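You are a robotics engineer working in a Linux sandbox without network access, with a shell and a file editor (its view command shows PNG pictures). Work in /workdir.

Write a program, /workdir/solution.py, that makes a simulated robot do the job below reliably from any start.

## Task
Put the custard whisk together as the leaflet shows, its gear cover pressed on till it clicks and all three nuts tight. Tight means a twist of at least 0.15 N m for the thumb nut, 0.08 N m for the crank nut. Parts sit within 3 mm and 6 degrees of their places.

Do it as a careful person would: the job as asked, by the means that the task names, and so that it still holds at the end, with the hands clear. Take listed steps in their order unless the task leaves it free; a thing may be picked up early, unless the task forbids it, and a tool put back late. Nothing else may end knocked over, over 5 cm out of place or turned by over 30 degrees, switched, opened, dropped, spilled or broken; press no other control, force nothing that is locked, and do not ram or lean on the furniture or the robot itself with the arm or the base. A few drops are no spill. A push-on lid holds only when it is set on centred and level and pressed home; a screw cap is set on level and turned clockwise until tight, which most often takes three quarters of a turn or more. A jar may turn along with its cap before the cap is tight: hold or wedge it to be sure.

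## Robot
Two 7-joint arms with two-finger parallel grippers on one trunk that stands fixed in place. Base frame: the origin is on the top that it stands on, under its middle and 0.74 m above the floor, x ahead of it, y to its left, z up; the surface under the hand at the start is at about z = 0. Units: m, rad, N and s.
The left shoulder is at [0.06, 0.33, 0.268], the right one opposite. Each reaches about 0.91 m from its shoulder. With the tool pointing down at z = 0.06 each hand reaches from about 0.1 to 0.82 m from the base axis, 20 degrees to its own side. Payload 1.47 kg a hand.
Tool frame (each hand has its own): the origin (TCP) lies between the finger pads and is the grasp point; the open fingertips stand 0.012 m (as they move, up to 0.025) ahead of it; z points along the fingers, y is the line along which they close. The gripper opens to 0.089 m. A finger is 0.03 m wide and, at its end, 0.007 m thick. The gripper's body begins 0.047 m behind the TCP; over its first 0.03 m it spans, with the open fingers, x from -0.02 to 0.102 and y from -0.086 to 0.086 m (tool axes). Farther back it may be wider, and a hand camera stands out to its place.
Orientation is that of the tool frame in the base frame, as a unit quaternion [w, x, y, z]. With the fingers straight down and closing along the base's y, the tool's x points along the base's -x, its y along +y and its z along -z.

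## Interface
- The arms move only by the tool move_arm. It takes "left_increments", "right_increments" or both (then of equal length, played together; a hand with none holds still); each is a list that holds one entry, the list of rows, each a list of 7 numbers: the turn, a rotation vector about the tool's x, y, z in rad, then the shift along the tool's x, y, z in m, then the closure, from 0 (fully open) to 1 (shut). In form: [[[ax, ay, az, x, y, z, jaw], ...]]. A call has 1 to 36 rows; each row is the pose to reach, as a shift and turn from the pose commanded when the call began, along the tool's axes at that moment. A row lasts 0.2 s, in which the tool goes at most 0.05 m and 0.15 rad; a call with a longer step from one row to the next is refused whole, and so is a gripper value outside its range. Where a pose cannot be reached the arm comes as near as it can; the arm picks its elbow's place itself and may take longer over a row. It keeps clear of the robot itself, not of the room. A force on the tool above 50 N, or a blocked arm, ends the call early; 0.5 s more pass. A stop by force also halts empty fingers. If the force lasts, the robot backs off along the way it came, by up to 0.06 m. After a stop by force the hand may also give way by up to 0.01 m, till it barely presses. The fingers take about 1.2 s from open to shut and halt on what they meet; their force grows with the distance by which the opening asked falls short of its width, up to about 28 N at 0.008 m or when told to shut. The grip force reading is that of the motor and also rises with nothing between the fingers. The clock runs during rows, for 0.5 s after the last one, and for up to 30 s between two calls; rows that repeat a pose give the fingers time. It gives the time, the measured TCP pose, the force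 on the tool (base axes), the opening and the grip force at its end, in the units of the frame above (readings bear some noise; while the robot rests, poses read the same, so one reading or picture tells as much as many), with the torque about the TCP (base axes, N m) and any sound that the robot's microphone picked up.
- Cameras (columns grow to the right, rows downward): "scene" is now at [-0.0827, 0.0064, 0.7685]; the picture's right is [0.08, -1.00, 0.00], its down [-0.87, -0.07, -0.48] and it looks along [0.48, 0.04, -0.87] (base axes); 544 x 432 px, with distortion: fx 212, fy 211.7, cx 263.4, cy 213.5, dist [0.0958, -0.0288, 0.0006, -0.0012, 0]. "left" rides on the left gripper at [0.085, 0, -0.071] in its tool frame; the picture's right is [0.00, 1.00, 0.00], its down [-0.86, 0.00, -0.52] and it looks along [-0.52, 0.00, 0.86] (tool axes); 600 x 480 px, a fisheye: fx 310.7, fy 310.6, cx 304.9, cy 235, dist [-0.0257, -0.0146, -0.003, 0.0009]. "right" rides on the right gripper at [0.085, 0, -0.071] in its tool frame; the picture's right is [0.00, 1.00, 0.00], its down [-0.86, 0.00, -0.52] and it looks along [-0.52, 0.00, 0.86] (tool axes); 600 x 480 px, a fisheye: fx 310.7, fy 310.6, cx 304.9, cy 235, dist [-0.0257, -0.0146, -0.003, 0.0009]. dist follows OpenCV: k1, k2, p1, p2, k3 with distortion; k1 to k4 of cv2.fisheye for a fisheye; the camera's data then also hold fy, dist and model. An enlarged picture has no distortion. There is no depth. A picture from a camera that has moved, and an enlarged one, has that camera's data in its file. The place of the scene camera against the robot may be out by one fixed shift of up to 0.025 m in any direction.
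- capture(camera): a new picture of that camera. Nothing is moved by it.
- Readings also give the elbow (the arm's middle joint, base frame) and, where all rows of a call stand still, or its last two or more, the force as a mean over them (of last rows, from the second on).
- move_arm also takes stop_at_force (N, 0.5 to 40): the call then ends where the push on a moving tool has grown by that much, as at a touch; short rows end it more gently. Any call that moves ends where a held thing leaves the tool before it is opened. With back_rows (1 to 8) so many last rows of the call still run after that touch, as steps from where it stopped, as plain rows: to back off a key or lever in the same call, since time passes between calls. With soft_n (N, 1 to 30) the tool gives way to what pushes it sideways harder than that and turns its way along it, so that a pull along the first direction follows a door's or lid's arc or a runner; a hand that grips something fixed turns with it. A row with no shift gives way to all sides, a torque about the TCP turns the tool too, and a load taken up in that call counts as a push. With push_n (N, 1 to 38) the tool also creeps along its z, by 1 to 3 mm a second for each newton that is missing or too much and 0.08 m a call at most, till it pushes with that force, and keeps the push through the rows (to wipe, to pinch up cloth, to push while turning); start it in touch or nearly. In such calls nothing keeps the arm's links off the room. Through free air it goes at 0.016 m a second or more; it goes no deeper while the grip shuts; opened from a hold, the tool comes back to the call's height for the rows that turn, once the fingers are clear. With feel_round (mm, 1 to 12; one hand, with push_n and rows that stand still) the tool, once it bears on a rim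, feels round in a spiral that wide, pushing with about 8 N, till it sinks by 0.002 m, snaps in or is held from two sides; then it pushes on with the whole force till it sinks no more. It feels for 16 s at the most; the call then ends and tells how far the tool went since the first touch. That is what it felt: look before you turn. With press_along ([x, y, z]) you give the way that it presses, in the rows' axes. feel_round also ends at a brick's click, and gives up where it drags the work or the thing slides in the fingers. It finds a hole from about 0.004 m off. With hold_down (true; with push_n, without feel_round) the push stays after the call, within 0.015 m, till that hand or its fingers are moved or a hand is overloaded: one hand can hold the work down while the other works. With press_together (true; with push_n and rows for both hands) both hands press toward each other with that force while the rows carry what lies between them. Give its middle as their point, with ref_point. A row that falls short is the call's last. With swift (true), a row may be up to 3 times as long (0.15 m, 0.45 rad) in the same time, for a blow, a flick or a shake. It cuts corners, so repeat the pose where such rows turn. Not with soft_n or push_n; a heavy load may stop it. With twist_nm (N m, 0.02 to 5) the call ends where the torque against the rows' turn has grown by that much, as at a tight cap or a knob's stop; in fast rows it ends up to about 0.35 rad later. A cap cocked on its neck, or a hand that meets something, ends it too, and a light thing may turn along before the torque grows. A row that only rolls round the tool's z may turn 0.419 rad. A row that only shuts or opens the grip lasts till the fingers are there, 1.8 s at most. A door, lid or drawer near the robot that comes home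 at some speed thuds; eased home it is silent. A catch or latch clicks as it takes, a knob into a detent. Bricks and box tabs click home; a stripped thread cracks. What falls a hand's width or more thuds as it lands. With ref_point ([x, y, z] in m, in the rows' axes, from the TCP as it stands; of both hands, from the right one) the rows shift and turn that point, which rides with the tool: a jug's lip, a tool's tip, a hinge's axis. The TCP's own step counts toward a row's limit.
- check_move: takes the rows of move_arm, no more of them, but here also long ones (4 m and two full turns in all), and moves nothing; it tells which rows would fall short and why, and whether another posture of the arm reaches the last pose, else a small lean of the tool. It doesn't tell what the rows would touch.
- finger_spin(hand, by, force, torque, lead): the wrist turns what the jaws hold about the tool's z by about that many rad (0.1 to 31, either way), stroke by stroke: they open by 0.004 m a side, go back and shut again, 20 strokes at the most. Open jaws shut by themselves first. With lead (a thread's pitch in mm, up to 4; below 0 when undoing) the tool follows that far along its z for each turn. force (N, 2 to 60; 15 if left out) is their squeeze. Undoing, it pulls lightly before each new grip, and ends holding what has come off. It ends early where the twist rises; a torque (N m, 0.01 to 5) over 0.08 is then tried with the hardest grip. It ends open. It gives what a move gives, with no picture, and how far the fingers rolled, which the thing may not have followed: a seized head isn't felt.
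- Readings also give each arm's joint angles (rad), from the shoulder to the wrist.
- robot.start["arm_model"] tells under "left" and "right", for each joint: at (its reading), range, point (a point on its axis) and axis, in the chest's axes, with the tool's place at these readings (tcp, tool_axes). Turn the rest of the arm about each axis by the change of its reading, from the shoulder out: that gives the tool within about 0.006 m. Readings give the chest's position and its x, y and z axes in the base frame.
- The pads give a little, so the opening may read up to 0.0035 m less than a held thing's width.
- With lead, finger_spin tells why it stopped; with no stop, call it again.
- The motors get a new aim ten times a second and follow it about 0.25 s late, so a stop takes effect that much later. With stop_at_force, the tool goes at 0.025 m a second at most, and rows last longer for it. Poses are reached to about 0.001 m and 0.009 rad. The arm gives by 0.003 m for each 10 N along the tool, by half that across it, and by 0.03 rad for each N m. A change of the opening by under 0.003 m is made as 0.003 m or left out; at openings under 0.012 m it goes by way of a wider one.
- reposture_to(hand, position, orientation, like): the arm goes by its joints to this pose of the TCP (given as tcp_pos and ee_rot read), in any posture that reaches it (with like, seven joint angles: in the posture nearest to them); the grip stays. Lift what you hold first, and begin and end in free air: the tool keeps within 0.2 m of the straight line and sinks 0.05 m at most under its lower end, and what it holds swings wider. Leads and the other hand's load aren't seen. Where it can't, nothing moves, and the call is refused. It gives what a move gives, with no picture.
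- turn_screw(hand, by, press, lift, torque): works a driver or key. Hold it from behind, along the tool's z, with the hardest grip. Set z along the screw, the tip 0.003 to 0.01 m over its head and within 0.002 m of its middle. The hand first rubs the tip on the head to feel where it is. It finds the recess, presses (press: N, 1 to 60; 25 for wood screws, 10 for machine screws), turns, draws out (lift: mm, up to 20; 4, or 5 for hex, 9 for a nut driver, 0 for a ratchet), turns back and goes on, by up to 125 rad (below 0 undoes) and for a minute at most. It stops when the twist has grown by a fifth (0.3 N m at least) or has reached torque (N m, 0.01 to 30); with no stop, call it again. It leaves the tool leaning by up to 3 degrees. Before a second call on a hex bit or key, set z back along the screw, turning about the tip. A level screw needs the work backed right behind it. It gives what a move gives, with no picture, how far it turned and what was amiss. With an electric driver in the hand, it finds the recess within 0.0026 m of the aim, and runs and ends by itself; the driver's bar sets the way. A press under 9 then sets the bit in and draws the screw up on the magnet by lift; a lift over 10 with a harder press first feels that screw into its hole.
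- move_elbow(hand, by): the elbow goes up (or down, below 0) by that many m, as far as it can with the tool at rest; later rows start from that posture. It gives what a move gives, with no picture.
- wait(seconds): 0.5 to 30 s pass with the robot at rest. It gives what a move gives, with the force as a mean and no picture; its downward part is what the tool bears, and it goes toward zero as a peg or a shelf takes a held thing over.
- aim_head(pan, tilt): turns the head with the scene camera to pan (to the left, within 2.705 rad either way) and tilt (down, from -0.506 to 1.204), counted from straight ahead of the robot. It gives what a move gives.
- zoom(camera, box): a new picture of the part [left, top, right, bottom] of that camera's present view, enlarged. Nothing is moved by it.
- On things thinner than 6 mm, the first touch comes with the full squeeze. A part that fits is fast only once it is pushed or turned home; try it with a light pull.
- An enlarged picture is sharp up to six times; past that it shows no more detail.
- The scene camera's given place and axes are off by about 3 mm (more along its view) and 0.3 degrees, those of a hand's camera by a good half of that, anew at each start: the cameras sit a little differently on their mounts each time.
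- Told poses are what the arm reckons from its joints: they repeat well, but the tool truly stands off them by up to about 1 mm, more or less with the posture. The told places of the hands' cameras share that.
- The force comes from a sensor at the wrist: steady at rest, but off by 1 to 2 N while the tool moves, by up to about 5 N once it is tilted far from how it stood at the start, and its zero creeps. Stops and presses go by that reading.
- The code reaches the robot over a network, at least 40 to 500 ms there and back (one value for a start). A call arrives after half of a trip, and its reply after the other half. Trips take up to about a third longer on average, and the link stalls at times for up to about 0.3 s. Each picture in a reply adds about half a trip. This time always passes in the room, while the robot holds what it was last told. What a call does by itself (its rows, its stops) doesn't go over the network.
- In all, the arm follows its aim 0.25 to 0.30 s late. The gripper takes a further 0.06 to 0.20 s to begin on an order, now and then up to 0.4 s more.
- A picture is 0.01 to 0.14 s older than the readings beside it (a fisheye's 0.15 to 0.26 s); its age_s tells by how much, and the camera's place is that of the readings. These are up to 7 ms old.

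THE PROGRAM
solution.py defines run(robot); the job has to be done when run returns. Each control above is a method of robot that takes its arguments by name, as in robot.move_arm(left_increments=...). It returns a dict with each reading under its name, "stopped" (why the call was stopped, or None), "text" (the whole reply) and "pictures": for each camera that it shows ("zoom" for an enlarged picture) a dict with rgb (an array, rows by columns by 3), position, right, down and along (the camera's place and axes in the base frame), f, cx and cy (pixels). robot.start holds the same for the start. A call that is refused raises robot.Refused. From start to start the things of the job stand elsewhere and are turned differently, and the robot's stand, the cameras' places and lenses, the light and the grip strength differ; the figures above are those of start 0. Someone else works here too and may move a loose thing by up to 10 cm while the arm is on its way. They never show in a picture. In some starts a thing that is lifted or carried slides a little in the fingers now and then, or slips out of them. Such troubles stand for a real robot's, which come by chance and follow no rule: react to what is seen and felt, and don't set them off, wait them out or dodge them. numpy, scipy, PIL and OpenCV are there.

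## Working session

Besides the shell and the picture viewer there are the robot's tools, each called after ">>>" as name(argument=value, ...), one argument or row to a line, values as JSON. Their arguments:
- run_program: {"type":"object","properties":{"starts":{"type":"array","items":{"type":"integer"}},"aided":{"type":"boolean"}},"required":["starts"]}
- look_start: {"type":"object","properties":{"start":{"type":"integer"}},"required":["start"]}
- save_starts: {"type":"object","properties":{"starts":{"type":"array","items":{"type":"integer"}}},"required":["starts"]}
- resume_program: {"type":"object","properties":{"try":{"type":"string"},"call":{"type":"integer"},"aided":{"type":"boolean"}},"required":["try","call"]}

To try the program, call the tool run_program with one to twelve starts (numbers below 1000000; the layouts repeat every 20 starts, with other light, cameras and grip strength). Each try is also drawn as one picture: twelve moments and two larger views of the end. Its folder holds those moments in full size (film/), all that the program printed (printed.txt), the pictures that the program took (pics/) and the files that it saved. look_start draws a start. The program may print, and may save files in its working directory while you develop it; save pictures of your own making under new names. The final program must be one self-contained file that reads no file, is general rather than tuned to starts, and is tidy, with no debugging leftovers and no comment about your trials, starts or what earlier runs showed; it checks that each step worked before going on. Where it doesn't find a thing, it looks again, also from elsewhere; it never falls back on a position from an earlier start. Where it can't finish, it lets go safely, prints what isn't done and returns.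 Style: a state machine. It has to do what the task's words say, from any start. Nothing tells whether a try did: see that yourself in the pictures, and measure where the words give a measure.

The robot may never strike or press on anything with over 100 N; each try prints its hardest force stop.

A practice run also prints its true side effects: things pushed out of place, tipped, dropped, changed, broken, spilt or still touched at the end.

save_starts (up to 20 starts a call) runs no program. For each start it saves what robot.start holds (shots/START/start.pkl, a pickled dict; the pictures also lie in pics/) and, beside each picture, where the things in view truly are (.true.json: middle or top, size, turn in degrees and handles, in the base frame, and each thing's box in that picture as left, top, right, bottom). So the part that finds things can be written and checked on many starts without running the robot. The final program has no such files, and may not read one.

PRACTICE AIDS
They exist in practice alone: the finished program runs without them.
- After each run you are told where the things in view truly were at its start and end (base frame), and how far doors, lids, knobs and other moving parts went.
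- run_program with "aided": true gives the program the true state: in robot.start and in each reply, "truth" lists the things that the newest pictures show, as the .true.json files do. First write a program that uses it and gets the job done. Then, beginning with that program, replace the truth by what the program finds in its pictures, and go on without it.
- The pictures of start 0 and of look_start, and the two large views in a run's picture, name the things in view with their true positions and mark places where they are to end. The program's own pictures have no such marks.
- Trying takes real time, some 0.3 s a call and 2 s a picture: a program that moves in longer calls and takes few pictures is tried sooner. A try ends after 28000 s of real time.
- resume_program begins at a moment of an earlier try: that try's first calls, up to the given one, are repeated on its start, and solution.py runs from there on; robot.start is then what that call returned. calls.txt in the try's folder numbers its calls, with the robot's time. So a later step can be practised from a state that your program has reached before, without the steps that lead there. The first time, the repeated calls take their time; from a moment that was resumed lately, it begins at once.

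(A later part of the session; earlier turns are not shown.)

```bash
cd /workdir; cat dev/p5_plan.py
```

```text
# ---------------------------------------------------------------------------------------------
# Room for the hand, and ways through it
# ---------------------------------------------------------------------------------------------

FLOOR_GAP = 2 * MM


def clearance(things, pose, opening, load=None, floor=True):
    """How near the hand, and points that ride with it, come to the table and these things (up to 30 mm)."""
    opening = round(opening / MM)
    boxes = hand_boxes(opening) * MM
    points = apply(pose, hand_points(opening) if load is None else np.vstack([hand_points(opening), load]))
    least = min(30 * MM, points[:, 2].min()) if floor else 30 * MM
    for thing in things:
        shape, local = thing.shape, inverse(thing.pose)
        if norm(thing.middle - pose[:3, 3] + 0.08 * pose[:3, 2]) > shape.radius + 0.24:
            continue
        skin = apply(inverse(pose) @ thing.pose, shape.skin)
        skin = skin[(np.abs(skin - [0.03, 0, -0.11]) < [0.11, 0.115, 0.17]).all(1), None]
        if len(skin):
            beyond = np.maximum(boxes[:, ::2] - skin, skin - boxes[:, 1::2])
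            least = min(least, (np.linalg.norm(np.maximum(beyond, 0), axis=2) + np.minimum(beyond.max(2), 0)).min())
        near = points[np.linalg.norm(points - thing.middle, axis=1) < shape.radius + 20 * MM]
        if len(near):
            least = min(least, shape.distance(apply(local, near)))
    return float(least)


def forearm(arm, joints):
    """Points along the arm from its elbow to its wrist, which is the last but one."""
    points = arm.kinematics.chain(joints)[1]
    return np.vstack([np.linspace(points[3], points[5], 5), (points[5] + points[6]) / 2])


def arm_clearance(things, spine):
    """How near the wrist and forearm come to the table and the tall things on it."""
    least = spine[:, 2].min()
    for thing in things:
        if thing.kind in ("leaflet", "wall", "jar", "beater"):
            least = min(least, thing.shape.distance(apply(inverse(thing.pose), spine)))
    return least - 0.06


def crowding(arm, pose, spine):
    """How far the hand and the forearm come into the room that the robot keeps round its arms' bases and its mast."""
    hand, base = apply(pose, hand_points(60))[:, :2], arm.kinematics.shoulder[:2]
    posts = ((base, 0.075, 0), (base * [1, -1], 0.135, 0.21), ((-0.05, 0), 0.06, 0.17))
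    return sum(max(0.0, for_hand - np.linalg.norm(hand - post, axis=1).min(),
                   for_arm - np.linalg.norm(spine[:, :2] - post, axis=1).min()) for post, for_hand, for_arm in posts)


def strain(things, arm, pose):
    """How awkward a pose is for the arm; infinite where it cannot take it."""
    if any(np.divide(gap_between(pose, other), (60 * MM, 20 * DEG)).max() < 1 for other in arm.refused):
        return np.inf
    joints = arm.kinematics.posture(pose)
    margin = arm.kinematics.margin(joints)
    if margin < 0.07:
        return np.inf
    spine = forearm(arm, joints)
    stretch = norm(spine[-2] - arm.kinematics.shoulder)
    if stretch > 0.635 or arm_clearance(things, spine) < 10 * MM:
        return np.inf
    return 0.12 / margin + 0.15 / max(abs(joints[5]), 0.05) + 30 * max(0.0, stretch - 0.56) + 70 * crowding(arm, pose, spine)


def backed(pose, distance):
    return pose @ shift(-EZ * distance)


def raised(pose, height):
    return shift(EZ * height) @ pose


def ways(arm, goal, load):
    """Paths to the goal: direct if it is close by, else over the top, rolling the wrist either way round."""
    start, shoulder = arm.pose, arm.kinematics.shoulder
    if norm((goal - start)[:2, 3]) < 0.09 and gap_between(start, goal)[1] < 50 * DEG:
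        yield glide(start, goal, 0.03)
    points = hand_points(30) if load is None else np.vstack([hand_points(30), load])
    for floor, inward in ((0.125, 0), (0.18, 0), (0.23, 0), (0.16, 0.4)):
        first, last = (raised(pose, max(0.0, floor - apply(pose, points)[:, 2].min())) for pose in (start, goal))
        hub = shoulder + 0.3 * unit(((first + last)[:3, 3] / 2 - shoulder) * [1, 1, 0])
        hub[2] = max(first[2, 3], last[2, 3])
        first = shift(inward * (hub - first[:3, 3])) @ first
        for roll in (0, 3.8, -3.8):
            for middle in (glide(first, last, roll=roll), glide(first, last, roll=roll, round_about=shoulder),
                           glide(first, placed(first, hub)) + glide(placed(first, hub), placed(last, hub), roll=roll)
                           + glide(placed(last, hub), last)):
                yield glide(start, first, 0.03) + middle + glide(last, goal, 0.03)


def tightness(things, arm, path):
    """How far the arm is likely to come near its limits along a path, in sum; infinite if it would meet something."""
    joints, total = arm.kinematics.posture(arm.pose), 0.0
    joints = arm.joints if joints is None else np.r_[joints[:6], arm.joints[6] + wrap(joints[6] - arm.joints[6])]
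    for pose in path[::-2][::-1]:
        moved = arm.kinematics.follow(pose, joints, 6)
        if moved is None:
            total += 1.0
            continue
        joints, spine = moved, forearm(arm, moved)
        if arm_clearance(things, spine) < 0:
            return np.inf
        total += max(0.0, 0.12 - arm.kinematics.margin(joints))
    return total


def route(table, arm, goal, then=()):
    """The first path to a pose that is clear for the hand and its load, and from which the arm can go on; or None."""
    things = table.but(arm.load)
    load = apply(arm.grip, arm.load.shape.skin[::3]) if arm.load else None
    opening = max(arm.opening, arm.asked)
    least = min(15 * MM, *(clearance(things, pose, opening, load) - 2 * MM for pose in (arm.pose, goal)))
    doubtful = []
    for path in ways(arm, goal, load):
        if all(clearance(things, pose, opening, load) > least for pose in path):
            tight = tightness(things, arm, path)
            if tight == 0 and arm.reaches(path, then):
                return path + [goal]
            if 0 < tight < np.inf:
                doubtful.append((tight, path))
    for _, path in sorted(doubtful, key=lambda item: item[0])[:10]:
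        if arm.reaches(path, then):
            return path + [goal]
    return None


def travel(table, arm, goal, then=()):
    """Takes the hand to a pose from which it can go on through some more."""
    path = route(table, arm, goal, then)
    if path is None and abs(arm.joints[2]) > 0.5:
        arm.raise_elbow()
        path = route(table, arm, goal, then)
    if path is None:
        arm.refused.append(goal)
        raise OutOfReach(f"the {arm.side} arm has no clear way")
    if len(path) < 7 and goal[2, 3] < arm.place[2]:
        arm.follow(path, stop_at_force=10)
    else:
        arm.follow(path)


# ---------------------------------------------------------------------------------------------
# Choosing how to take hold of a part
# ---------------------------------------------------------------------------------------------

@dataclass
class Pinch:
    """Where the pads may close on a part: they touch it along an upright line (mm), a width apart."""
    low: float
    high: float
    width: float
    yaws: range = None
    fits: tuple = (0,)
    x: float = 0.0

    @property
    def line(self):
        return np.linspace([self.x, 0, self.low], [self.x, 0, self.high], 12) * MM


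PINCHES = {
    "beater": [Pinch(73, 92, 7.9, fits=(0, 10, 20, 30, 40, 50, 60, 70)), Pinch(1, 14, 7.9, fits=())],
    "bridge": [Pinch(19, 46, 8, range(0, 360, 30)), Pinch(1.5, 10, 58, range(0, 360, 180))],
    "thumb nut": [Pinch(4.5, 18, 24.7)],
    "crank nut": [Pinch(4.5, 16, 22.7)],
    "small gear": [Pinch(2, 11, 33.2, range(0, 360, 30))],
    "large gear": [Pinch(23.5, 34, 14, range(0, 360, 60)), Pinch(2, 11, 48.4, range(0, 360, 20), ())],
    "cover": [Pinch(7, 25, 58, range(0, 360, 180))],
    "crank": [Pinch(2, 12, 24.2, range(0, 360, 180)), Pinch(18, 36, 20.8, range(0, 360, 90), (), 54)],
}


@dataclass
class Grasp:
    """pose: the tool's in the part's frame before the fingers shut. grip: the part's in the tool's frame after."""
    pinch: Pinch
    aim: np.ndarray
    skew: float
    pose: np.ndarray
    grip: np.ndarray
    opening: float
    cost: float

    @property
    def width(self):
        return self.pinch.width * MM


STANDOFF, RETREAT, RELEASE = 40 * MM, 60 * MM, 9 * MM
RIGHTS_ITSELF = {"beater": 0, "crank": 24, "small gear": 40, "large gear": 40}  # from what tilt (degrees) a part that is let go falls flat


def aims(thing, fitting):
    """Cost, pinch, tool's pose on the line of contact, and skew for each way to come at a part as it lies.

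    With a skew, a thin shaft turns into line on the table as the fingers shut."""
    up = thing.pose[2, :3]
    for pinch in PINCHES[thing.kind]:
        yaws = np.radians(pinch.yaws) if pinch.yaws else np.arctan2(up[1], up[0]) + np.arange(24) * 15 * DEG
        pitches = {sign * pitch for pitch in (pinch.fits if fitting else range(0, 181, 10)) for sign in (1, -1)}
        skews = (0, 12 * DEG, -12 * DEG) if abs(up[2]) < 0.6 and pinch.width < 10 else (0,)
        for yaw, pitch in itertools.product(yaws, np.radians(sorted(pitches))):
            aim = tool_pose(pinch.line.mean(0), yaw, pitch)
            lean, slope = angle_between(up, -aim[:3, 2]), abs(np.arcsin(up @ aim[:3, 1]))
            if lean < 52 * DEG and slope < (8 * DEG if pitch and pinch.yaws is None else 30 * DEG):
                cost = lean + 2 * slope + PINCHES[thing.kind].index(pinch)
                yield from ((cost + 6 * abs(skew), pinch, aim, skew) for skew in skews)
                yield from ((cost + 1.2, pinch, aim @ shift(EX * side * 7 * MM), 0) for side in (1, -1))


def room_beside(things, pose, opening):
    """How near the hand comes to anything but the table and the boards on its way in to a grasp."""
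    standing = [thing for thing in things if thing.kind != "board"]
    return min(clearance(standing, backed(pose, back), opening, floor=False) for back in (0, STANDOFF / 2, STANDOFF))


def roomy_grasp(others, thing, pinch, aim, skew):
    """The grasp that goes as deep and opens as wide as there is room for, or None."""
    width, line = pinch.width * MM, pinch.line
    skewed = shift(aim[:3, 3]) @ turn(thing.pose[2, :3] * skew) @ shift(-aim[:3, 3])
    deepest = norm(line[-1] - line[0]) / 2 * abs(aim[2, 2]) + 5 * MM * abs(aim[2, 0])
    for depth in np.arange(deepest, -4 * MM, -MM):
        held = backed(aim, tip_reach(width) - depth)
        x, _, z = apply(inverse(held), line).T
        contact = np.mean((np.abs(x) < 13 * MM) & (z < tip_reach(width) - 1.5 * MM))
        pose = thing.pose @ skewed @ held
        if contact < 0.45:
            return None
        if clearance(others, pose, width) > FLOOR_GAP:
            break
    for spare in (18 * MM, 12 * MM, 7 * MM):
        beside = room_beside(others, pose, width + spare)
        if beside > 2.5 * MM and clearance([*others, thing], pose, width + spare) > 0.8 * MM:
            cost = 1.5 * (1 - contact) + 30 * (18 * MM - spare) + 4 * MM / beside
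            return Grasp(pinch, aim, skew, skewed @ held, inverse(held), width + spare, cost)
    return None


def refitted(table, thing, grasp, before):
    """The grasp made to suit a part that was thought to lie as before; on a round place, its roll is not followed."""
    roll = 0.0 if grasp.pinch.yaws else rotvec_of(inverse(before) @ thing.pose)[2]
    return roomy_grasp(table.but(thing), thing, grasp.pinch, spin(-roll) @ grasp.aim, grasp.skew)


def best_pick(table, arms, thing, fitting, sequel):
    """The arm and grasp that best take a part, counting sequel(arm, grasp), the cost of what follows."""
    others = table.but(thing)
    options = []
    for (cost, pinch, aim, skew), arm in itertools.product(aims(thing, fitting), arms):
        pose = thing.pose @ aim
        outward = (pose[:3, 3] - arm.kinematics.shoulder) * [1, 1, 0]
        if norm(outward) < 0.68:
            cost += 2 * norm(outward) + 0.15 * angle_between(outward, pose[:3, 0])
            options.append((cost, arm, pinch, aim, skew))
    found, sequels = [], {}
    for cost, arm, pinch, aim, skew in sorted(options, key=lambda option: option[0])[:1200]:
        grasp = roomy_grasp(others, thing, pinch, aim, skew)
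        if grasp:
            cost += grasp.cost + max(strain(others, arm, backed(thing.pose @ grasp.pose, back)) for back in (0, STANDOFF))
        if grasp and cost < np.inf:
            key = arm, grasp.grip[:3, 0 if pinch.yaws else 2:].round(4).tobytes()
            if key not in sequels:
                sequels[key] = sequel(arm, grasp)
            if sequels[key] < np.inf:
                found.append((cost + sequels[key], arm, grasp))
        if len(found) == 12 or found and len(sequels) >= 10:
            break
    return min(found, key=lambda option: option[0])[1:] if found else None


def free_spots(table, thing, arm):
    """Flat places to put a part down, with the most room round them first."""
    others = [other for other in table.but(thing) if other.kind not in ("board", "wall")]
    shunned = [pose[:3, 3] for pose in arm.refused]
    outline = cKDTree(np.vstack([apply(other.pose, other.shape.skin) for other in others] + shunned)[:, :2])
    far, middle = table.all("leaflet")[0].pose[:2, 3]
    spots = []
    for x, y in itertools.product(np.arange(0.14, far + 0.05, 0.02), middle + np.arange(-0.5, 0.5, 0.02)):
        spot = np.array([x, y, 0.0])
        room = outline.query(spot[:2])[0] - thing.shape.radius
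        distance = norm((spot - arm.kinematics.shoulder)[:2])
        if room > 15 * MM and 0.25 < distance < 0.56 and norm(spot[:2] - table.jar.pose[:2, 3]) > 0.1 and (
                x < far or abs(y - middle) > 0.22):
            floors = {table.floor(spot + point) for point in circle(thing.shape.radius + 8 * MM, 0, 8)}
            if len(floors) == 1:
                spots.append((min(room, 0.09) - 0.08 * norm(spot - thing.middle), spot + EZ * floors.pop()))
    chosen = []
    for _, spot in sorted(spots, key=lambda item: -item[0]):
        if len(chosen) < 5 and all(norm(spot - other) > 0.07 for other in chosen):
            chosen.append(spot)
    return chosen


def put_downs(thing, grip, spot, tilts):
    """Poses of the tool that leave a held part at a spot, tilted by one of these angles, with their costs."""
    axis = grip[:3, 2]
    upright = np.arctan2(-axis[0], -axis[2])
    corners = apply(grip, thing.shape.corners)
    for tilt, short in itertools.product(tilts, np.radians(range(0, RIGHTS_ITSELF.get(thing.kind, 16) + 1, 8))):
        pitch = wrap(upright + tilt)
        pitch -= np.sign(pitch) * min(short, abs(pitch))
        level = tool_pose(np.zeros(3), 0, pitch)
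        lowest = apply(level, corners)[:, 2].min()
        drop = max(0.0, lowest + 0.8 * MM - apply(level, hand_points(25))[:, 2].min())
        if abs(pitch) < 67 * DEG and drop < (14 if abs(pitch) < 10 * DEG else 4) * MM:
            middle = apply(level @ grip, thing.shape.middle)
            level = shift([-middle[0], -middle[1], drop - lowest]) @ level
            for yaw in np.arange(12) * 30 * DEG:
                yield 1.5 * abs(pitch) + 2 * short + drop / (5 * MM), shift(spot) @ spin(yaw) @ level


def retake_cost(things, arm, thing, pose):
    """How awkward a part would be to take again: from above, or leaning over its head if it lies."""
    up = pose[:3, 2]
    point, lying = apply(pose, PINCHES[thing.kind][0].line.mean(0)), abs(up[2]) < 0.6
    toward = np.arctan2(up[1], up[0]) if lying else yaw_of(pose)
    tools = [backed(tool_pose(point, toward + yaw, sign * lying * 25 * DEG), 28 * MM) for yaw, sign in ((0, -1), (np.pi, 1))]
    return min(5.0, *(strain(things, arm, tool) + 10 * MM / max(clearance(things, tool, 45 * MM, floor=False), 1e-6)
                      for tool in tools))


def plan_put_down(table, arm, thing, grip, opening, tilts, spots):
    """The cost and the tool's pose of the best way to put a part down."""
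    others = table.but(thing)
    beside = [other for other in others if other.kind != "board"]
    for spot in spots:
        options = []
        for cost, pose in sorted(put_downs(thing, grip, spot, tilts), key=lambda item: item[0])[:24]:
            room = clearance(beside, raised(pose, 12 * MM), opening, apply(grip, thing.shape.corners))
            if room > 10 * MM and clearance(others, pose, opening) > 0.5 * MM:
                cost += max(strain(others, arm, pose), strain(others, arm, backed(pose, STANDOFF)))
                options.append((cost + retake_cost(beside, arm, thing, pose @ grip), pose))
        best = min(options, key=lambda item: item[0], default=(np.inf, None))
        if best[0] < np.inf:
            return best
    return np.inf, None
```

```bash
cd /workdir; sed -n 1,340p dev/p6_job.py
```

```text
# ---------------------------------------------------------------------------------------------
# The leaflet's steps, and the state machine that goes through them
# ---------------------------------------------------------------------------------------------

@dataclass(eq=False)
class Step:
    """A part's seat in the jar's frame and the way to it (mm).

    entry: the height over the seat at which the part meets its peg or socket. gap: the room above that which
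    lets the camera see both. period: the turn (degrees) after which it fits again. catch: the height at which
    it rests before it is screwed or pressed home. slack: how far off that height it may seem to be. twist: the
    least that counts as tight (N m). fast: it has been felt to be tight, or heard to click."""
    kind: str
    x: float
    z: float
    entry: float
    gap: float
    period: int
    catch: float = 0.0
    slack: float = 5.0
    twist: float = 0.0
    fast: bool = False
    done: bool = False
    setbacks: float = 0

    def seats(self, base=None):
        base = shift([self.x * MM, 0, self.z * MM]) if base is None else base
        return [base @ spin(yaw * DEG) for yaw in range(0, 360, self.period)]

    @property
    def hover(self):
        return (self.entry + self.gap) * MM


def leaflet_steps():
    return [*(Step("beater", side * SOCKET_X, SOCKET_FLOOR, 18, 6, 15, slack=10) for side in (-1, 1)),
            Step("bridge", 0, LUG_TOP, 31, 6, 180),
            *(Step("thumb nut", side * STUD_X, 91.5, 13.5, 13, 15, catch=7, slack=3.2, twist=0.15) for side in (-1, 1)),
            *(Step("small gear", side * SOCKET_X, 95.5, 17, 22, 90) for side in (-1, 1)),
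            Step("large gear", 0, 95.5, 48.3, 29, 60),
            Step("cover", 0, 91.5, 52.3, 6, 180, catch=3),
            Step("crank", 0, 118.5, 25.3, 14, 180),
            Step("crank nut", 0, 130.5, 13.3, 13, 15, catch=7, slack=3.2, twist=0.08)]


STATIONS = {"left": (0.25, 0.43, 0.60), "right": (-0.12, -0.30, -0.48)}
JAR_LOOSE = ((4 * MM, 4 * MM, MM), (0.15 * DEG, 0.15 * DEG, 2 * DEG))
MOST_SETBACKS = 12
REPLANNED = {"approach": "plan", "align": "carry", "search": "survey", "seek_jar": "recover", "screw": "check"}
CLOSING = {"give_up": "finish", "finish": "report", "report": None}


def station(arm, y, again=0):
    """A pose to look over the table from; each further search looks from elsewhere."""
    x, z, lean = ((0.33, 0.30, -15), (0.40, 0.24, -22), (0.29, 0.26, -5))[again % 3]
    return tool_pose([x, y, z], 90 * DEG if arm.side == "left" else -90 * DEG, lean * DEG)


class Job:
    """Each state is a method that returns the next state's name, or raises Trouble; the closing ones run in order."""

    def __init__(self, robot):
        self.robot = robot
        self.arms = [Arm(robot, side) for side in ("left", "right")]
        self.table = Table(self.arms)
        self.steps = leaflet_steps()
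        self.step, self.arm = self.steps[0], self.arms[0]
        self.thing = self.grasp = self.seat = self.view = None
        self.fitting = self.jar_known = False
        self.surveys = self.searches = self.misses = self.rise = self.clarity = 0

    def run(self):
        state = "survey"
        while state:
            state = self.advance(state)

    def advance(self, state):
        try:
            following = getattr(self, state)()
        except OutOfReach as trouble:
            self.set_back(trouble, 0.5)
            following = REPLANNED.get(state, state)
        except Exception as trouble:
            if not isinstance(trouble, Trouble): import traceback; say("CRASH", traceback.format_exc()[-1500:])  # DEV
            self.set_back(trouble)
            following = "recover"
        if state in CLOSING:
            return CLOSING[state]
        return following if self.step.done or self.step.setbacks <= MOST_SETBACKS else "give_up"

    def set_back(self, why, weight=1.0):
        print(f"{self.step.kind}: {why}")
        self.step.setbacks += weight

    # ----- moving about -----

    def use(self, arm):
        """Makes this the working arm, with the other one out of its way."""
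        for other in self.arms:
            if other is not arm:
                self.park(other)
        self.arm = arm

    def park(self, arm):
        pose = station(arm, STATIONS[arm.side][-1])
        if gap_between(arm.pose, pose)[0] > 20 * MM:
            travel(self.table, arm, pose)

    def go_to_see(self, thing, distance):
        """Takes a hand to where its camera sees a thing well, and not from where it looked before."""
        options, hiders = [], self.table.hiders(thing)
        for arm, yaw, pitch in itertools.product(self.arms, np.arange(12) * 30 * DEG, np.radians([10, -20, 35])):
            tool = backed(tool_pose(thing.middle, yaw, pitch), distance)
            if norm((tool[:3, 3] - arm.kinematics.shoulder)[:2]) < 0.68:
                view = View(arm.lens["rgb"], tool @ arm.mount, 200, (300, 240), hiders)
                cost = 5 * (1 - share_seen(thing.shape, thing.pose, view)) + abs(pitch - 10 * DEG)
                cost += 0.25 * gap_between(arm.pose, tool)[1] + 2 * norm(thing.middle - arm.kinematics.shoulder)
                cost += sum(max(0.0, 2 - 15 * norm(view.eye - eye)) for eye in thing.looks)
                options.append((cost, arm, tool))
        options = [(cost + strain(self.table.things, arm, tool), arm, tool)
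                   for cost, arm, tool in sorted(options, key=lambda option: option[0])[:40]
                   if clearance(self.table.things, tool, WIDEST) > 20 * MM]
        cost, arm, tool = min(options, key=lambda option: option[0], default=(np.inf, None, None))
        if cost == np.inf:
            raise Trouble("there is no place to look from")
        self.use(arm)
        arm.asked = WIDEST
        travel(self.table, arm, tool)
        thing.looks.append((arm.pose @ arm.mount)[:3, 3])

    def close_up(self, thing, border=14 * MM):
        self.go_to_see(thing, 0.085 + 0.5 * thing.shape.radius)
        return self.arm.picture_of(thing.corners, border)

    def let_go(self):
        arm = self.arm
        arm.load = None
        arm.set_opening(min(self.grasp.width + RELEASE, WIDEST))
        clear = backed(arm.pose, 10 * MM)
        arm.follow(glide(arm.aim, clear, 4 * MM) + glide(clear, backed(clear, RETREAT - 10 * MM), 15 * MM))

    # ----- finding things -----

    def overview(self, arm, y):
        arm.asked = WIDEST
        travel(self.table, arm, station(arm, y, self.surveys))
        if arm.mount is arm.told_mount:
            arm.calibrate()
        return stitched(arm.picture([75, 30, 320, 275]), arm.picture([290, 30, 535, 275]))

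    def survey(self):
        """Looks over the whole table."""
        views = []
        for arm in self.arms:
            if views or self.surveys:
                self.use(arm)
            own = [self.overview(arm, y) for y in STATIONS[arm.side]]
            arm.white = table_colour(own)
            for view in own:
                view.white = arm.white
            views += own
        self.surveys += 1
        self.table.find_fixtures(views)
        self.jar_known = True
        for kind in KINDS:
            self.table.find(kind, views)
        return "choose"

    def choose(self):
        """Takes up the leaflet's next step."""
        steps = [step for step in self.steps if not step.done]
        if not steps:
            return "finish"
        if steps[0] is not self.step:
            self.step, self.searches = steps[0], 0
            for arm in self.arms:
                arm.refused.clear()
        self.misses = 0
        if self.surveys < 3 and any(len(self.table.all(kind)) < KINDS[kind].count for kind in KINDS):
            return "survey"
        for self.thing in self.table.loose(*KINDS):
            if self.thing.score < 0.3 and self.thing.kind != "large gear" and not self.thing.looks and self.surveys < 4:
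                return "verify"
        loose = self.table.loose(self.step.kind)
        if not loose:
            self.set_back("it was not found")
            return "survey"
        self.thing = min(loose, key=lambda thing: len(thing.looks) + tilt_of(thing.pose) / 2 - thing.score)
        return "look"

    def confirm(self):
        """Sees from close by whether the part is there and how it lies; in doubt, from other sides too."""
        thing, sure = self.thing, KINDS[self.thing.kind].sure
        for again in range(3):
            self.view = self.close_up(thing)
            fit = self.table.examine(thing, self.view)
            note("look " + thing.kind, fit, [self.view])  # DEV
            if fit.score < 0.6 * sure:
                break
            moved = norm(apply(fit.pose, thing.shape.middle) - thing.middle)
            agrees = again and moved < 3 * MM and angle_between(fit.pose[:3, 2], thing.pose[:3, 2]) < 8 * DEG
            thing.pose = phased(thing.kind, self.table.levelled(thing.kind, fit.pose), self.view)
            if agrees or fit.score > sure and moved < 15 * MM:
                return True
        return False

    def verify(self):
        """Makes sure of a doubtful find at once, lest the true part stand in the hands' way unknown."""
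        return "choose" if self.confirm() else "search"

    def look(self):
        return "plan" if self.confirm() else "search"

    def search(self):
        """The part is not where it was: looks round that place, before the whole table is gone over again."""
        thing, table = self.thing, self.table
        self.set_back(f"the {thing.kind} is not where it was", 0.5)
        table.forget(thing)
        self.searches += 1
        if self.searches % 2 == 0:
            return "survey"
        place = thing.middle * [1, 1, 0]
        self.go_to_see(Thing("board", shift(place), looks=thing.looks), 0.2)
        view = self.arm.picture_of(place + circle(0.11 + thing.shape.radius, 0, 8))
        table.find(thing.kind, [view], 0.2, place)
        return "choose" if len(table.all(thing.kind)) == KINDS[thing.kind].count else "survey"

    def seek_jar(self):
        """The jar is not where it was: looks for it from higher up."""
        arm = self.arm
        self.set_back("the jar is not where it was")
        arm.feel(raised(arm.pose, 60 * MM), 15, 10 * MM)
        travel(self.table, arm, placed(arm.pose, [*arm.place[:2], max(arm.place[2], 0.3)]))
        self.table.find_jar([arm.picture_of(apply(self.table.jar.pose, circle(0.2, 0.08, 8)))])
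        self.jar_known = True
        return "carry" if arm.load else "check"

    # ----- taking a part -----

    def headroom(self):
        """The height over its seat at which the part is clear of the whole whisk."""
        top = max(thing.corners[:, 2].max() for thing in (self.table.jar, *self.table.fitted))
        return max(self.step.hover + 15 * MM, top + 8 * MM - self.step.z * MM)

    def mountings(self, arm, grip, width, seats):
        """Cost, seat and the least height (m) to which the hand can take it, for each way to mount the held part."""
        others, options = self.table.but(self.thing), []
        for seat in seats:
            tool = self.table.jar.pose @ seat @ inverse(grip)
            low = next((low for low in np.arange(0, 1 if self.step.kind == "cover" else 8, 2) * MM
                        if clearance(others, raised(tool, low), width + RELEASE) > 0.3 * MM), None)
            room = 0 if low is None else clearance(others, raised(tool, low + 8 * MM), width + RELEASE)
            if room > 2 * MM:
                cost = max(strain(others, arm, pose) for pose in (tool, backed(tool, RETREAT), raised(tool, self.headroom())))
                options.append((cost + (low + 5 * MM) / room + low / MM + angle_between(tool[:3, 2], -EZ), seat, low))
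        return [option for option in options if option[0] < np.inf]

    def resting_place(self, arm, grip, width):
        """Cost and tool's pose to put the part down: upright, or on its side if it cannot be turned so far."""
        thing, spots = self.thing, free_spots(self.table, self.thing, arm)
        attitudes = [(0.0,)]
        if thing.kind in ("beater", "thumb nut", "crank nut"):
            far_over = tilt_of(thing.pose) > (45 if thing.kind == "beater" else 125) * DEG
            attitudes.insert(0 if far_over else 1, (np.pi / 2, -np.pi / 2))
        for rank, tilts in enumerate(attitudes):
            cost, pose = plan_put_down(self.table, arm, thing, grip, width + RELEASE, tilts, spots)
            if pose is not None:
                return cost + 5 * rank, pose
        return np.inf, None

    def plan(self):
        """Chooses a grasp that will do to mount the part, or else one to lay it down better."""
        def mounting_cost(arm, grasp):
            return min((cost for cost, _, _ in self.mountings(arm, grasp.grip, grasp.width, self.step.seats())), default=np.inf)

        def put_down_cost(arm, grasp):
            return self.resting_place(arm, grasp.grip, grasp.width)[0]

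        thing, wanted = self.thing, self.thing.kind == self.step.kind
        for self.fitting in (True, False) if wanted else (False,):
            best = best_pick(self.table, self.arms, thing, self.fitting, mounting_cost if self.fitting else put_down_cost)
            if best:
                arm, self.grasp = best
                self.use(arm)
                say("plan", arm.side, "fitting", self.fitting, "cost %.2f open %.0f" % (self.grasp.cost, self.grasp.opening / MM), "pitch %.0f" % (np.arctan2(-self.grasp.grip[0, 2], -self.grasp.grip[2, 2]) / DEG), pz(self.thing.pose @ self.grasp.pose))  # DEV
                return "approach"
        for arm in self.arms:
            arm.refused.clear()
        neighbours = [other for other in self.table.loose(*KINDS) if other is not thing
                      and norm(other.middle - thing.middle) < other.shape.radius + thing.shape.radius + 50 * MM]
        if not wanted or not neighbours or len(thing.looks) < 2:
            raise Trouble(f"the {thing.kind} cannot be taken as it lies")
        self.thing = min(neighbours, key=lambda other: len(other.looks) * 20 * MM + other.shape.distance(apply(inverse(other.pose), thing.corners)))
        self.set_back(f"the {self.thing.kind} is in the way")
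        return "look"

    def approach(self):
        """Measures the part once more from just in front of it, and makes the grasp suit that."""
        arm, thing, table = self.arm, self.thing, self.table
        planned = thing.pose @ self.grasp.pose
        arm.asked = self.grasp.opening
        travel(table, arm, backed(planned, STANDOFF), (planned, raised(planned, 45 * MM)))
        view = arm.picture_of(thing.corners)
        fit = table.measure(thing.kind, thing.pose, [view], 3 * MM, thing)
        if fit.score > 0.1:
            fit = table.measure(thing.kind, fit.pose, [view, self.view], 1.2 * MM, thing)
        note("pick " + thing.kind, fit, [view])  # DEV
        moved = norm(apply(fit.pose, thing.shape.middle) - thing.middle)
        if fit.score < 0.6 * KINDS[thing.kind].sure or moved > 6 * MM:
            self.set_back(f"the {thing.kind} does not lie as it did", 0.5)
            return "look"
        before, thing.pose = thing.pose, table.levelled(thing.kind, fit.pose)
        grasp = refitted(table, thing, self.grasp, before)
        if grasp: say("   moved %.1f mm %.1f deg" % tuple(np.divide(gap_between(planned, thing.pose @ grasp.pose), (MM, DEG))))  # DEV
        if grasp is None or np.divide(gap_between(planned, thing.pose @ grasp.pose), (8 * MM, 12 * DEG)).max() > 1:
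            self.set_back("the grasp does not suit it after all", 0.5)
            return "plan"
        self.grasp = grasp
        return "take"

    def take(self):
        """Goes down round the part, shuts the fingers and lifts it. A grasp that is baulked is not tried again."""
        arm, thing, grasp = self.arm, self.thing, self.grasp
        goal = thing.pose @ grasp.pose
        arm.asked = grasp.opening
        arm.settle(backed(goal, 22 * MM), 1.2 * MM)
        arm.feel(goal, 6, 3 * MM)
        if gap_between(arm.pose, goal)[0] < 4 * MM:
            arm.set_opening(0.0)
        if arm.opening > grasp.width + 2 * MM:
            arm.refused.append(goal)
            raise Trouble("something is in the fingers' way")
        if arm.opening < grasp.width - 4.5 * MM:
            raise Trouble("the fingers did not close on it")
        arm.load, arm.grip, arm.sounds, self.seat = thing, grasp.grip, "", None
        clear = raised(arm.aim, 20 * MM)
        arm.follow(glide(arm.aim, clear, 5 * MM) + glide(clear, raised(clear, 25 * MM), 15 * MM))
        self.check_hold()
        return "carry" if self.fitting else "put_down"
```

```bash
cd /workdir; sed -n 340,670p dev/p6_job.py
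```

```text
    def holds(self):
        return self.arm.load is not None and self.arm.opening > 3 * MM

    def check_hold(self):
        if not self.holds():
            raise Trouble("it slipped out of the fingers")

    def measure_grip(self, view, least=0.15):
        """Finds the held part anew, for it may slide or swing between the pads; tells how well it was seen."""
        arm, thing, fits = self.arm, self.thing, []
        view = view.behind([(self.table.jar.shape, self.table.jar.pose)])
        pads = shift(EZ * (tip_reach(self.grasp.width) - 8 * MM))
        # A beater seen from the side or end on shows too little of its swing to be trusted.
        pitches, give = ((0,), 0.25 * DEG) if thing.kind == "beater" else ((0, 12, -12), 4 * DEG)
        for x, z, pitch in itertools.product((0, 5, -5), (0, 5, -5, 10), pitches):
            pose = arm.pose @ pads @ shift([x * MM, 0, z * MM]) @ turn(EY * pitch * DEG) @ inverse(pads) @ arm.grip
            for reach in (4 * MM, 1.2 * MM):
                fit = fit_edges(thing.shape, pose, [view], reach, ((3 * MM, 0.5 * MM, 2 * MM), (0.7 * DEG, give, 2 * DEG)),
                                arm.pose[:3, :3], least=0.1)
                pose = fit.pose
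            fits.append(fit)
            if fits[0].score > KINDS[thing.kind].sure:
                break
        fit = max(fits, key=lambda fit: fit.score + 0.04 * (fit is fits[0]))
        note("held " + thing.kind, fit, [view], thing.shape)  # DEV
        say("   grip change", len(fits), (inverse(arm.pose) @ fit.pose - self.grasp.grip)[:3, 3] / MM, rotvec_of(inverse(arm.pose) @ fit.pose @ inverse(self.grasp.grip)) / DEG)  # DEV
        if fit.score > least:
            arm.grip = inverse(arm.pose) @ phased(thing.kind, fit.pose, view)
        thing.pose = arm.pose @ arm.grip
        return fit.score

    def put_down(self):
        """Leaves the part at a free spot, from where it can be taken better."""
        arm, thing = self.arm, self.thing
        for hover in (40 * MM, 8 * MM):
            self.check_hold()
            _, place = self.resting_place(arm, arm.grip, self.grasp.width)
            if place is None:
                raise Trouble("there is no place to put it down")
            travel(self.table, arm, raised(place, hover), (place, backed(place, RETREAT)))
            if hover > 10 * MM:
                self.measure_grip(arm.picture_of(apply(arm.pose @ arm.grip, thing.shape.corners)), 0.2)
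        arm.feel(raised(place, -2 * MM), 5, MM)
        thing.pose, thing.looks, thing.score = arm.pose @ arm.grip, [], 2.0
        self.step.setbacks += 0.5
        self.let_go()
        return "choose" if self.jar_known else "survey"

    # ----- mounting it -----

    def goal(self):
        """The tool's pose at which the held part is in its seat."""
        return self.table.jar.pose @ self.seat @ inverse(self.arm.grip)

    def height(self):
        """How far the held part is over its seat."""
        return self.arm.pose[2, 3] - self.goal()[2, 3]

    def choose_seat(self, seats):
        options = self.mountings(self.arm, self.arm.grip, self.grasp.width, seats)
        if not options:
            raise Trouble("it cannot be mounted as it is held")
        _, self.seat, low = min(options, key=lambda option: option[0] + (
            0 if self.seat is None else gap_between(self.seat, option[1])[1]))
        self.rise = max(low, self.step.catch * MM)

    def measure_whisk(self, view):
        """Finds the jar anew by all that is mounted on it, if need be in a wider picture; tells if it is there."""
        table, shape = self.table, self.table.whisk()
        hiders = [(thing.shape, thing.pose) for thing in table.things
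                  if thing is self.thing or thing.kind in ("small gear", "large gear", "crank")]

        def best(view, moves):
            fits = []
            for x, y, yaw in moves:
                pose = table.jar.pose @ shift([x * MM, y * MM, 0]) @ spin(yaw * DEG)
                for reach in (4 * MM, 1.2 * MM):
                    fit = fit_edges(shape, pose, [view], reach, JAR_LOOSE, most=2500, least=0.15)
                    pose = fit.pose
                fits.append(fit)
                if fit.score > 0.42:
                    break
            fit = max(fits, key=lambda fit: fit.score + 0.03 * (fit is fits[0]))
            note("whisk", fit, [view], shape)  # DEV
            return fit

        fit = best(view.behind(hiders), [(0, 0, 0)])
        if fit.score < 0.38:
            view = self.arm.picture_of(apply(table.jar.pose, shape.corners))
            fit = best(view.behind(hiders), itertools.product((0, 7, -7), (0, 7, -7), (0, 4, -4)))
        self.jar_known = fit.score > 0.24
        if self.jar_known:
            table.move_jar(fit.pose)
        return self.jar_known

    def measure_peg(self, view):
        """Turns the seat to suit the square or hexagon that the part goes onto."""
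        step, table = self.step, self.table
        kind, period = {"small gear": ("beater", 90), "crank": ("large gear", 60)}[step.kind]
        peg = min(table.all(kind), key=lambda thing: norm((thing.pose - table.jar.pose @ self.seat)[:2, 3]))
        fit = keyed(kind, peg.pose, view.behind([(self.thing.shape, self.thing.pose)]), np.arange(-period / 2, period / 2, 7.5), 0.5 * MM)
        note("peg " + kind, fit, [view], KEYS[kind])  # DEV
        found = inverse(table.jar.pose) @ fit.pose if fit.score > 0.3 else peg.seat
        base = shift([*((found + peg.seat)[:2, 3] / 2), step.z * MM]) @ spin(wrap(yaw_of(found), period * DEG))
        self.choose_seat(step.seats(base))

    def picture_over_seat(self, reach):
        """A picture of the held part and of what lies within this reach of its seat."""
        arm = self.arm
        self.check_hold()
        peg = apply(self.table.jar.pose @ self.seat, circle(reach, 0.5 * self.step.entry * MM, 4))
        held = apply(arm.pose @ arm.grip, self.thing.shape.corners)
        return arm.picture_of(np.vstack([held[(held - arm.place) @ arm.pose[:3, 0] > -45 * MM], peg]))

    def carry(self):
        """Brings the part high over its seat, and makes sure of the grip and the jar before going lower."""
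        self.seat = None
        self.choose_seat(self.step.seats())
        goal = self.goal()
        travel(self.table, self.arm, raised(goal, self.headroom()), (goal, backed(goal, RETREAT)))
        view = self.picture_over_seat(0.06)
        self.clarity = self.measure_grip(view)
        if self.clarity < 0.15:
            raise Trouble("it is not to be made out in the fingers")
        return "align" if self.measure_whisk(view) else "seek_jar"

    def align(self):
        """Holds the part just over its seat, by a picture that shows both."""
        arm, step = self.arm, self.step
        for _ in range(3):
            self.choose_seat(step.seats(self.seat))
            travel(self.table, arm, raised(self.goal(), step.hover))
            view = self.picture_over_seat(0.03)
            self.measure_grip(view, 0.7 * self.clarity)
            if not self.measure_whisk(view):
                return "seek_jar"
            if step.kind in ("small gear", "crank"):
                self.measure_peg(view)
            distance, angle = gap_between(arm.pose, raised(self.goal(), step.hover))
            say("   off by %.2f mm %.2f deg" % (distance / MM, angle / DEG), (raised(self.goal(), step.hover) - arm.pose)[:3, 3] / MM)  # DEV
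            if distance < 3 * MM and angle < 5 * DEG:
                return "insert"
        raise Trouble("it does not stay in line with its seat")

    def lower(self):
        """Lowers the part till it bears, and pushes it over a chamfer; tells if it is as far down as it should go."""
        for force in (7,) if self.step.kind == "bridge" else (7, 13):
            touched = self.arm.feel(raised(self.goal(), self.rise - 8 * MM), force)["stopped"]
            self.check_hold()
            if not touched or self.is_down():
                return bool(touched)
        return False

    def is_down(self):
        say("   height %.1f" % (self.height() / MM), "lateral", (self.arm.pose - self.goal())[:2, 3] / MM)  # DEV
        return abs(self.height() - self.rise) < self.step.slack * MM

    def insert(self):
        step = self.step
        self.arm.settle(raised(self.goal(), (step.entry + 3) * MM), 0.7 * MM)
        if self.lower() or self.height() > self.rise and self.coax():
            return "screw" if step.twist else "press" if step.catch else "square_up"
        return "withdraw"

    def withdraw(self):
        """Lifts a part that does not go home, to line it up anew; every third time, to take it anew."""
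        self.misses += 1
        self.set_back("it does not go into its seat", 0.5)
        self.arm.feel(raised(self.arm.pose, self.step.hover - self.height()), 15, 4 * MM)
        return "carry" if self.misses % 3 else "put_down"

    def coax(self):
        """Tries a keyed part a little turned to either side, and feels round for the hole, till it goes down."""
        arm, seat = self.arm, self.seat
        TAG[0] = "stuck"; arm.picture_of(apply(arm.pose @ arm.grip, self.thing.shape.corners), 15 * MM)  # DEV
        if self.step.kind in ("small gear", "large gear", "crank") and self.height() < 14 * MM:
            for angle in (6, -6, 12, -12):
                lifted, height = raised(arm.pose, 2 * MM), self.height() + 2 * MM
                self.seat = seat @ spin(angle * DEG)
                arm.follow([lifted, *glide(lifted, raised(self.goal(), height), 0.01), raised(self.goal(), height)])
                if self.lower():
                    return True
            return False
        arm.play([arm.aim] * 3, push_n=10, feel_round=2.5, press_along=[*map(float, -arm.pose[2, :3])])
        if not self.measure_whisk(self.picture_over_seat(0.06)):
            return False
        return self.is_down() or self.step.period == 60 and self.height() < 14 * MM and self.coax()

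    def square_up(self):
        """Turns a gear or the crank on its axle to stand as in the leaflet, so that the next gear meshes."""
        arm, step = self.arm, self.step
        if step.kind in ("small gear", "large gear", "crank"):
            before = self.seat
            self.choose_seat(step.seats(placed(np.eye(4), before[:3, 3])))
            turned = wrap(yaw_of(self.seat) - yaw_of(before))
            if abs(turned) > 2 * DEG:
                axis = self.table.jar.pose @ before
                start = raised(arm.pose, 0.5 * MM)
                arm.follow([axis @ spin(angle) @ inverse(axis) @ start for angle in np.linspace(0, turned, int(abs(turned) / 0.1) + 2)])
            for peg in self.table.fitted:
                if peg.kind in ("beater", "large gear") and norm((peg.seat - before)[:2, 3]) < 5 * MM:
                    peg.seat = peg.seat @ spin(turned)
        return "release"

    def press(self):
        """Presses the cover home, till its click is heard."""
        arm = self.arm
        for force in (28, 36):
            arm.feel(raised(arm.pose, -25 * MM), force, 0.8 * MM)
            say("   height %.1f" % (self.height() / MM), arm.sounds)  # DEV
            self.step.fast = "snap" in arm.sounds or "click" in arm.sounds
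            if self.step.fast:
                return "release"
        return "withdraw"

    def screw(self):
        """Runs a nut down its thread, from a grip that is in line with the stud, till it is tight."""
        arm, step, width = self.arm, self.step, self.grasp.width
        arm.load = None
        arm.set_opening(width + RELEASE)
        arm.grip = inverse(tool_pose(EZ * (PINCHES[step.kind][0].low * MM + tip_reach(width))))
        self.seat = placed(spin(yaw_of(inverse(self.table.jar.pose) @ arm.pose @ arm.grip)), self.seat[:3, 3])
        self.thing.seat = self.seat
        if self.height() > 30 * MM:
            travel(self.table, arm, raised(self.goal(), 30 * MM))
        arm.settle(raised(self.goal(), self.rise), 0.6 * MM)
        twist, stopped = step.twist * max(1.7 - 0.2 * self.misses, 1.15), ""
        while not stopped and self.height() > -2 * MM:
            turns = (self.height() + 3 * MM) / MM
            if SPIN_BY < 10: arm.spin(1.0, lead=1.0); step.fast = True; return "release"  # DEV
            stopped = arm.spin(min(31, 2 * np.pi * turns), lead=1.0, torque=twist)
            say("   height %.1f" % (self.height() / MM), stopped)  # DEV
        step.fast = "twist" in stopped and self.height() < 4 * MM
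        if stopped and not step.fast:
            arm.spin(-2 * np.pi, lead=-1.0)
        return "release"

    def release(self):
        self.thing.seat = self.seat
        self.let_go()
        return "check"

    def seat_fit(self, view):
        """The part's fit in its seat, or somewhat over it."""
        thing, table = self.thing, self.table
        view = view.behind(table.hiders(thing, *table.all("cover", "beater"), table.jar))
        fits = [fit_edges(thing.shape, raised(thing.pose, height * MM), [view], 2 * MM, ((MM, MM, 3 * MM), 2 * DEG), least=0.1)
                for height in np.arange(0, self.step.entry + 1, 4)]
        fit = max(fits, key=lambda fit: fit.score + 0.06 * (fit is fits[0]))
        note("seated " + thing.kind, fit, [view], thing.shape)  # DEV
        return fit

    def check(self):
        """Makes sure by a picture that the part sits in its seat; in doubt, by one more from another side."""
        thing, step = self.thing, self.step
        self.table.move_jar(self.table.jar.pose)
        thing.looks = [(self.arm.pose @ self.arm.mount)[:3, 3]]
        for again in (False, True):
            view = self.close_up(thing, 25 * MM) if again else self.arm.picture_of(thing.corners, 25 * MM)
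            if not self.measure_whisk(view):
                return "seek_jar"
            fit = self.seat_fit(view)
            if fit.score > 0.33 or step.fast:
                break
        off = inverse(thing.pose) @ fit.pose
        say("   sits", pz(off))  # DEV
        in_line = fit.score > 0.2 and norm(off[:2, 3]) < 4 * MM and tilt_of(off) < 6 * DEG
        step.done = step.fast if step.catch else in_line and abs(off[2, 3]) < 5 * MM
        if step.done:
            return "choose"
        self.set_back("it is not home")
        if step.twist and in_line:
            self.rise = float(np.clip(off[2, 3] - MM, 0, step.catch * MM))
            self.misses += self.rise < 3 * MM
            return "screw"
        thing.pose, thing.seat = fit.pose, None
        return "choose"

    # ----- when something goes wrong, and the end -----

    def recover(self):
        """Gets the hand clear, and goes on from what is sure."""
        arm, thing = self.arm, self.thing
        arm.read(self.robot.wait(seconds=1))
        if self.holds():
            arm.feel(raised(arm.pose, 40 * MM), 20, 8 * MM)
            return "put_down"
        dropped, arm.load = arm.load, None
        if dropped and self.seat is not None and norm((arm.pose - self.goal())[:2, 3]) < 10 * MM:
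            return "release"
        if dropped:
            thing.pose = shift(apply(arm.pose @ arm.grip, thing.shape.middle) * [1, 1, 0])
        elif arm.asked == 0:
            arm.set_opening(max(self.grasp.opening, arm.opening + RELEASE))
        if arm.place[2] < 0.2:
            arm.feel(backed(arm.pose, 40 * MM), 20, 8 * MM)
        if dropped:
            return "search"
        if not self.jar_known:
            return "survey"
        return "check" if thing and thing.seat is not None and thing.kind == self.step.kind and not self.step.done else "choose"

    def give_up(self):
        """Leaves what a hand still holds at a free spot or, failing that, on whatever is under it."""
        arm = self.arm
        with suppress(Trouble):
            if self.holds():
                arm.feel(raised(arm.pose, 40 * MM), 20, 8 * MM)
                self.put_down()
        if self.holds():
            for _ in range(4):
                if arm.feel(raised(arm.pose, -80 * MM), 6, 4 * MM)["stopped"]:
                    break
        if arm.asked == 0:
            self.let_go()

    def finish(self):
        """Takes both hands clear."""
        for arm in self.arms:
            self.park(arm)

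    def report(self):
        missing = [step.kind for step in self.steps if not step.done]
        print("Not done: " + ", ".join(missing) if missing else "The whisk is together.")


def run(robot):
    Job(robot).run()
SPIN_BY = 31  # DEV
```

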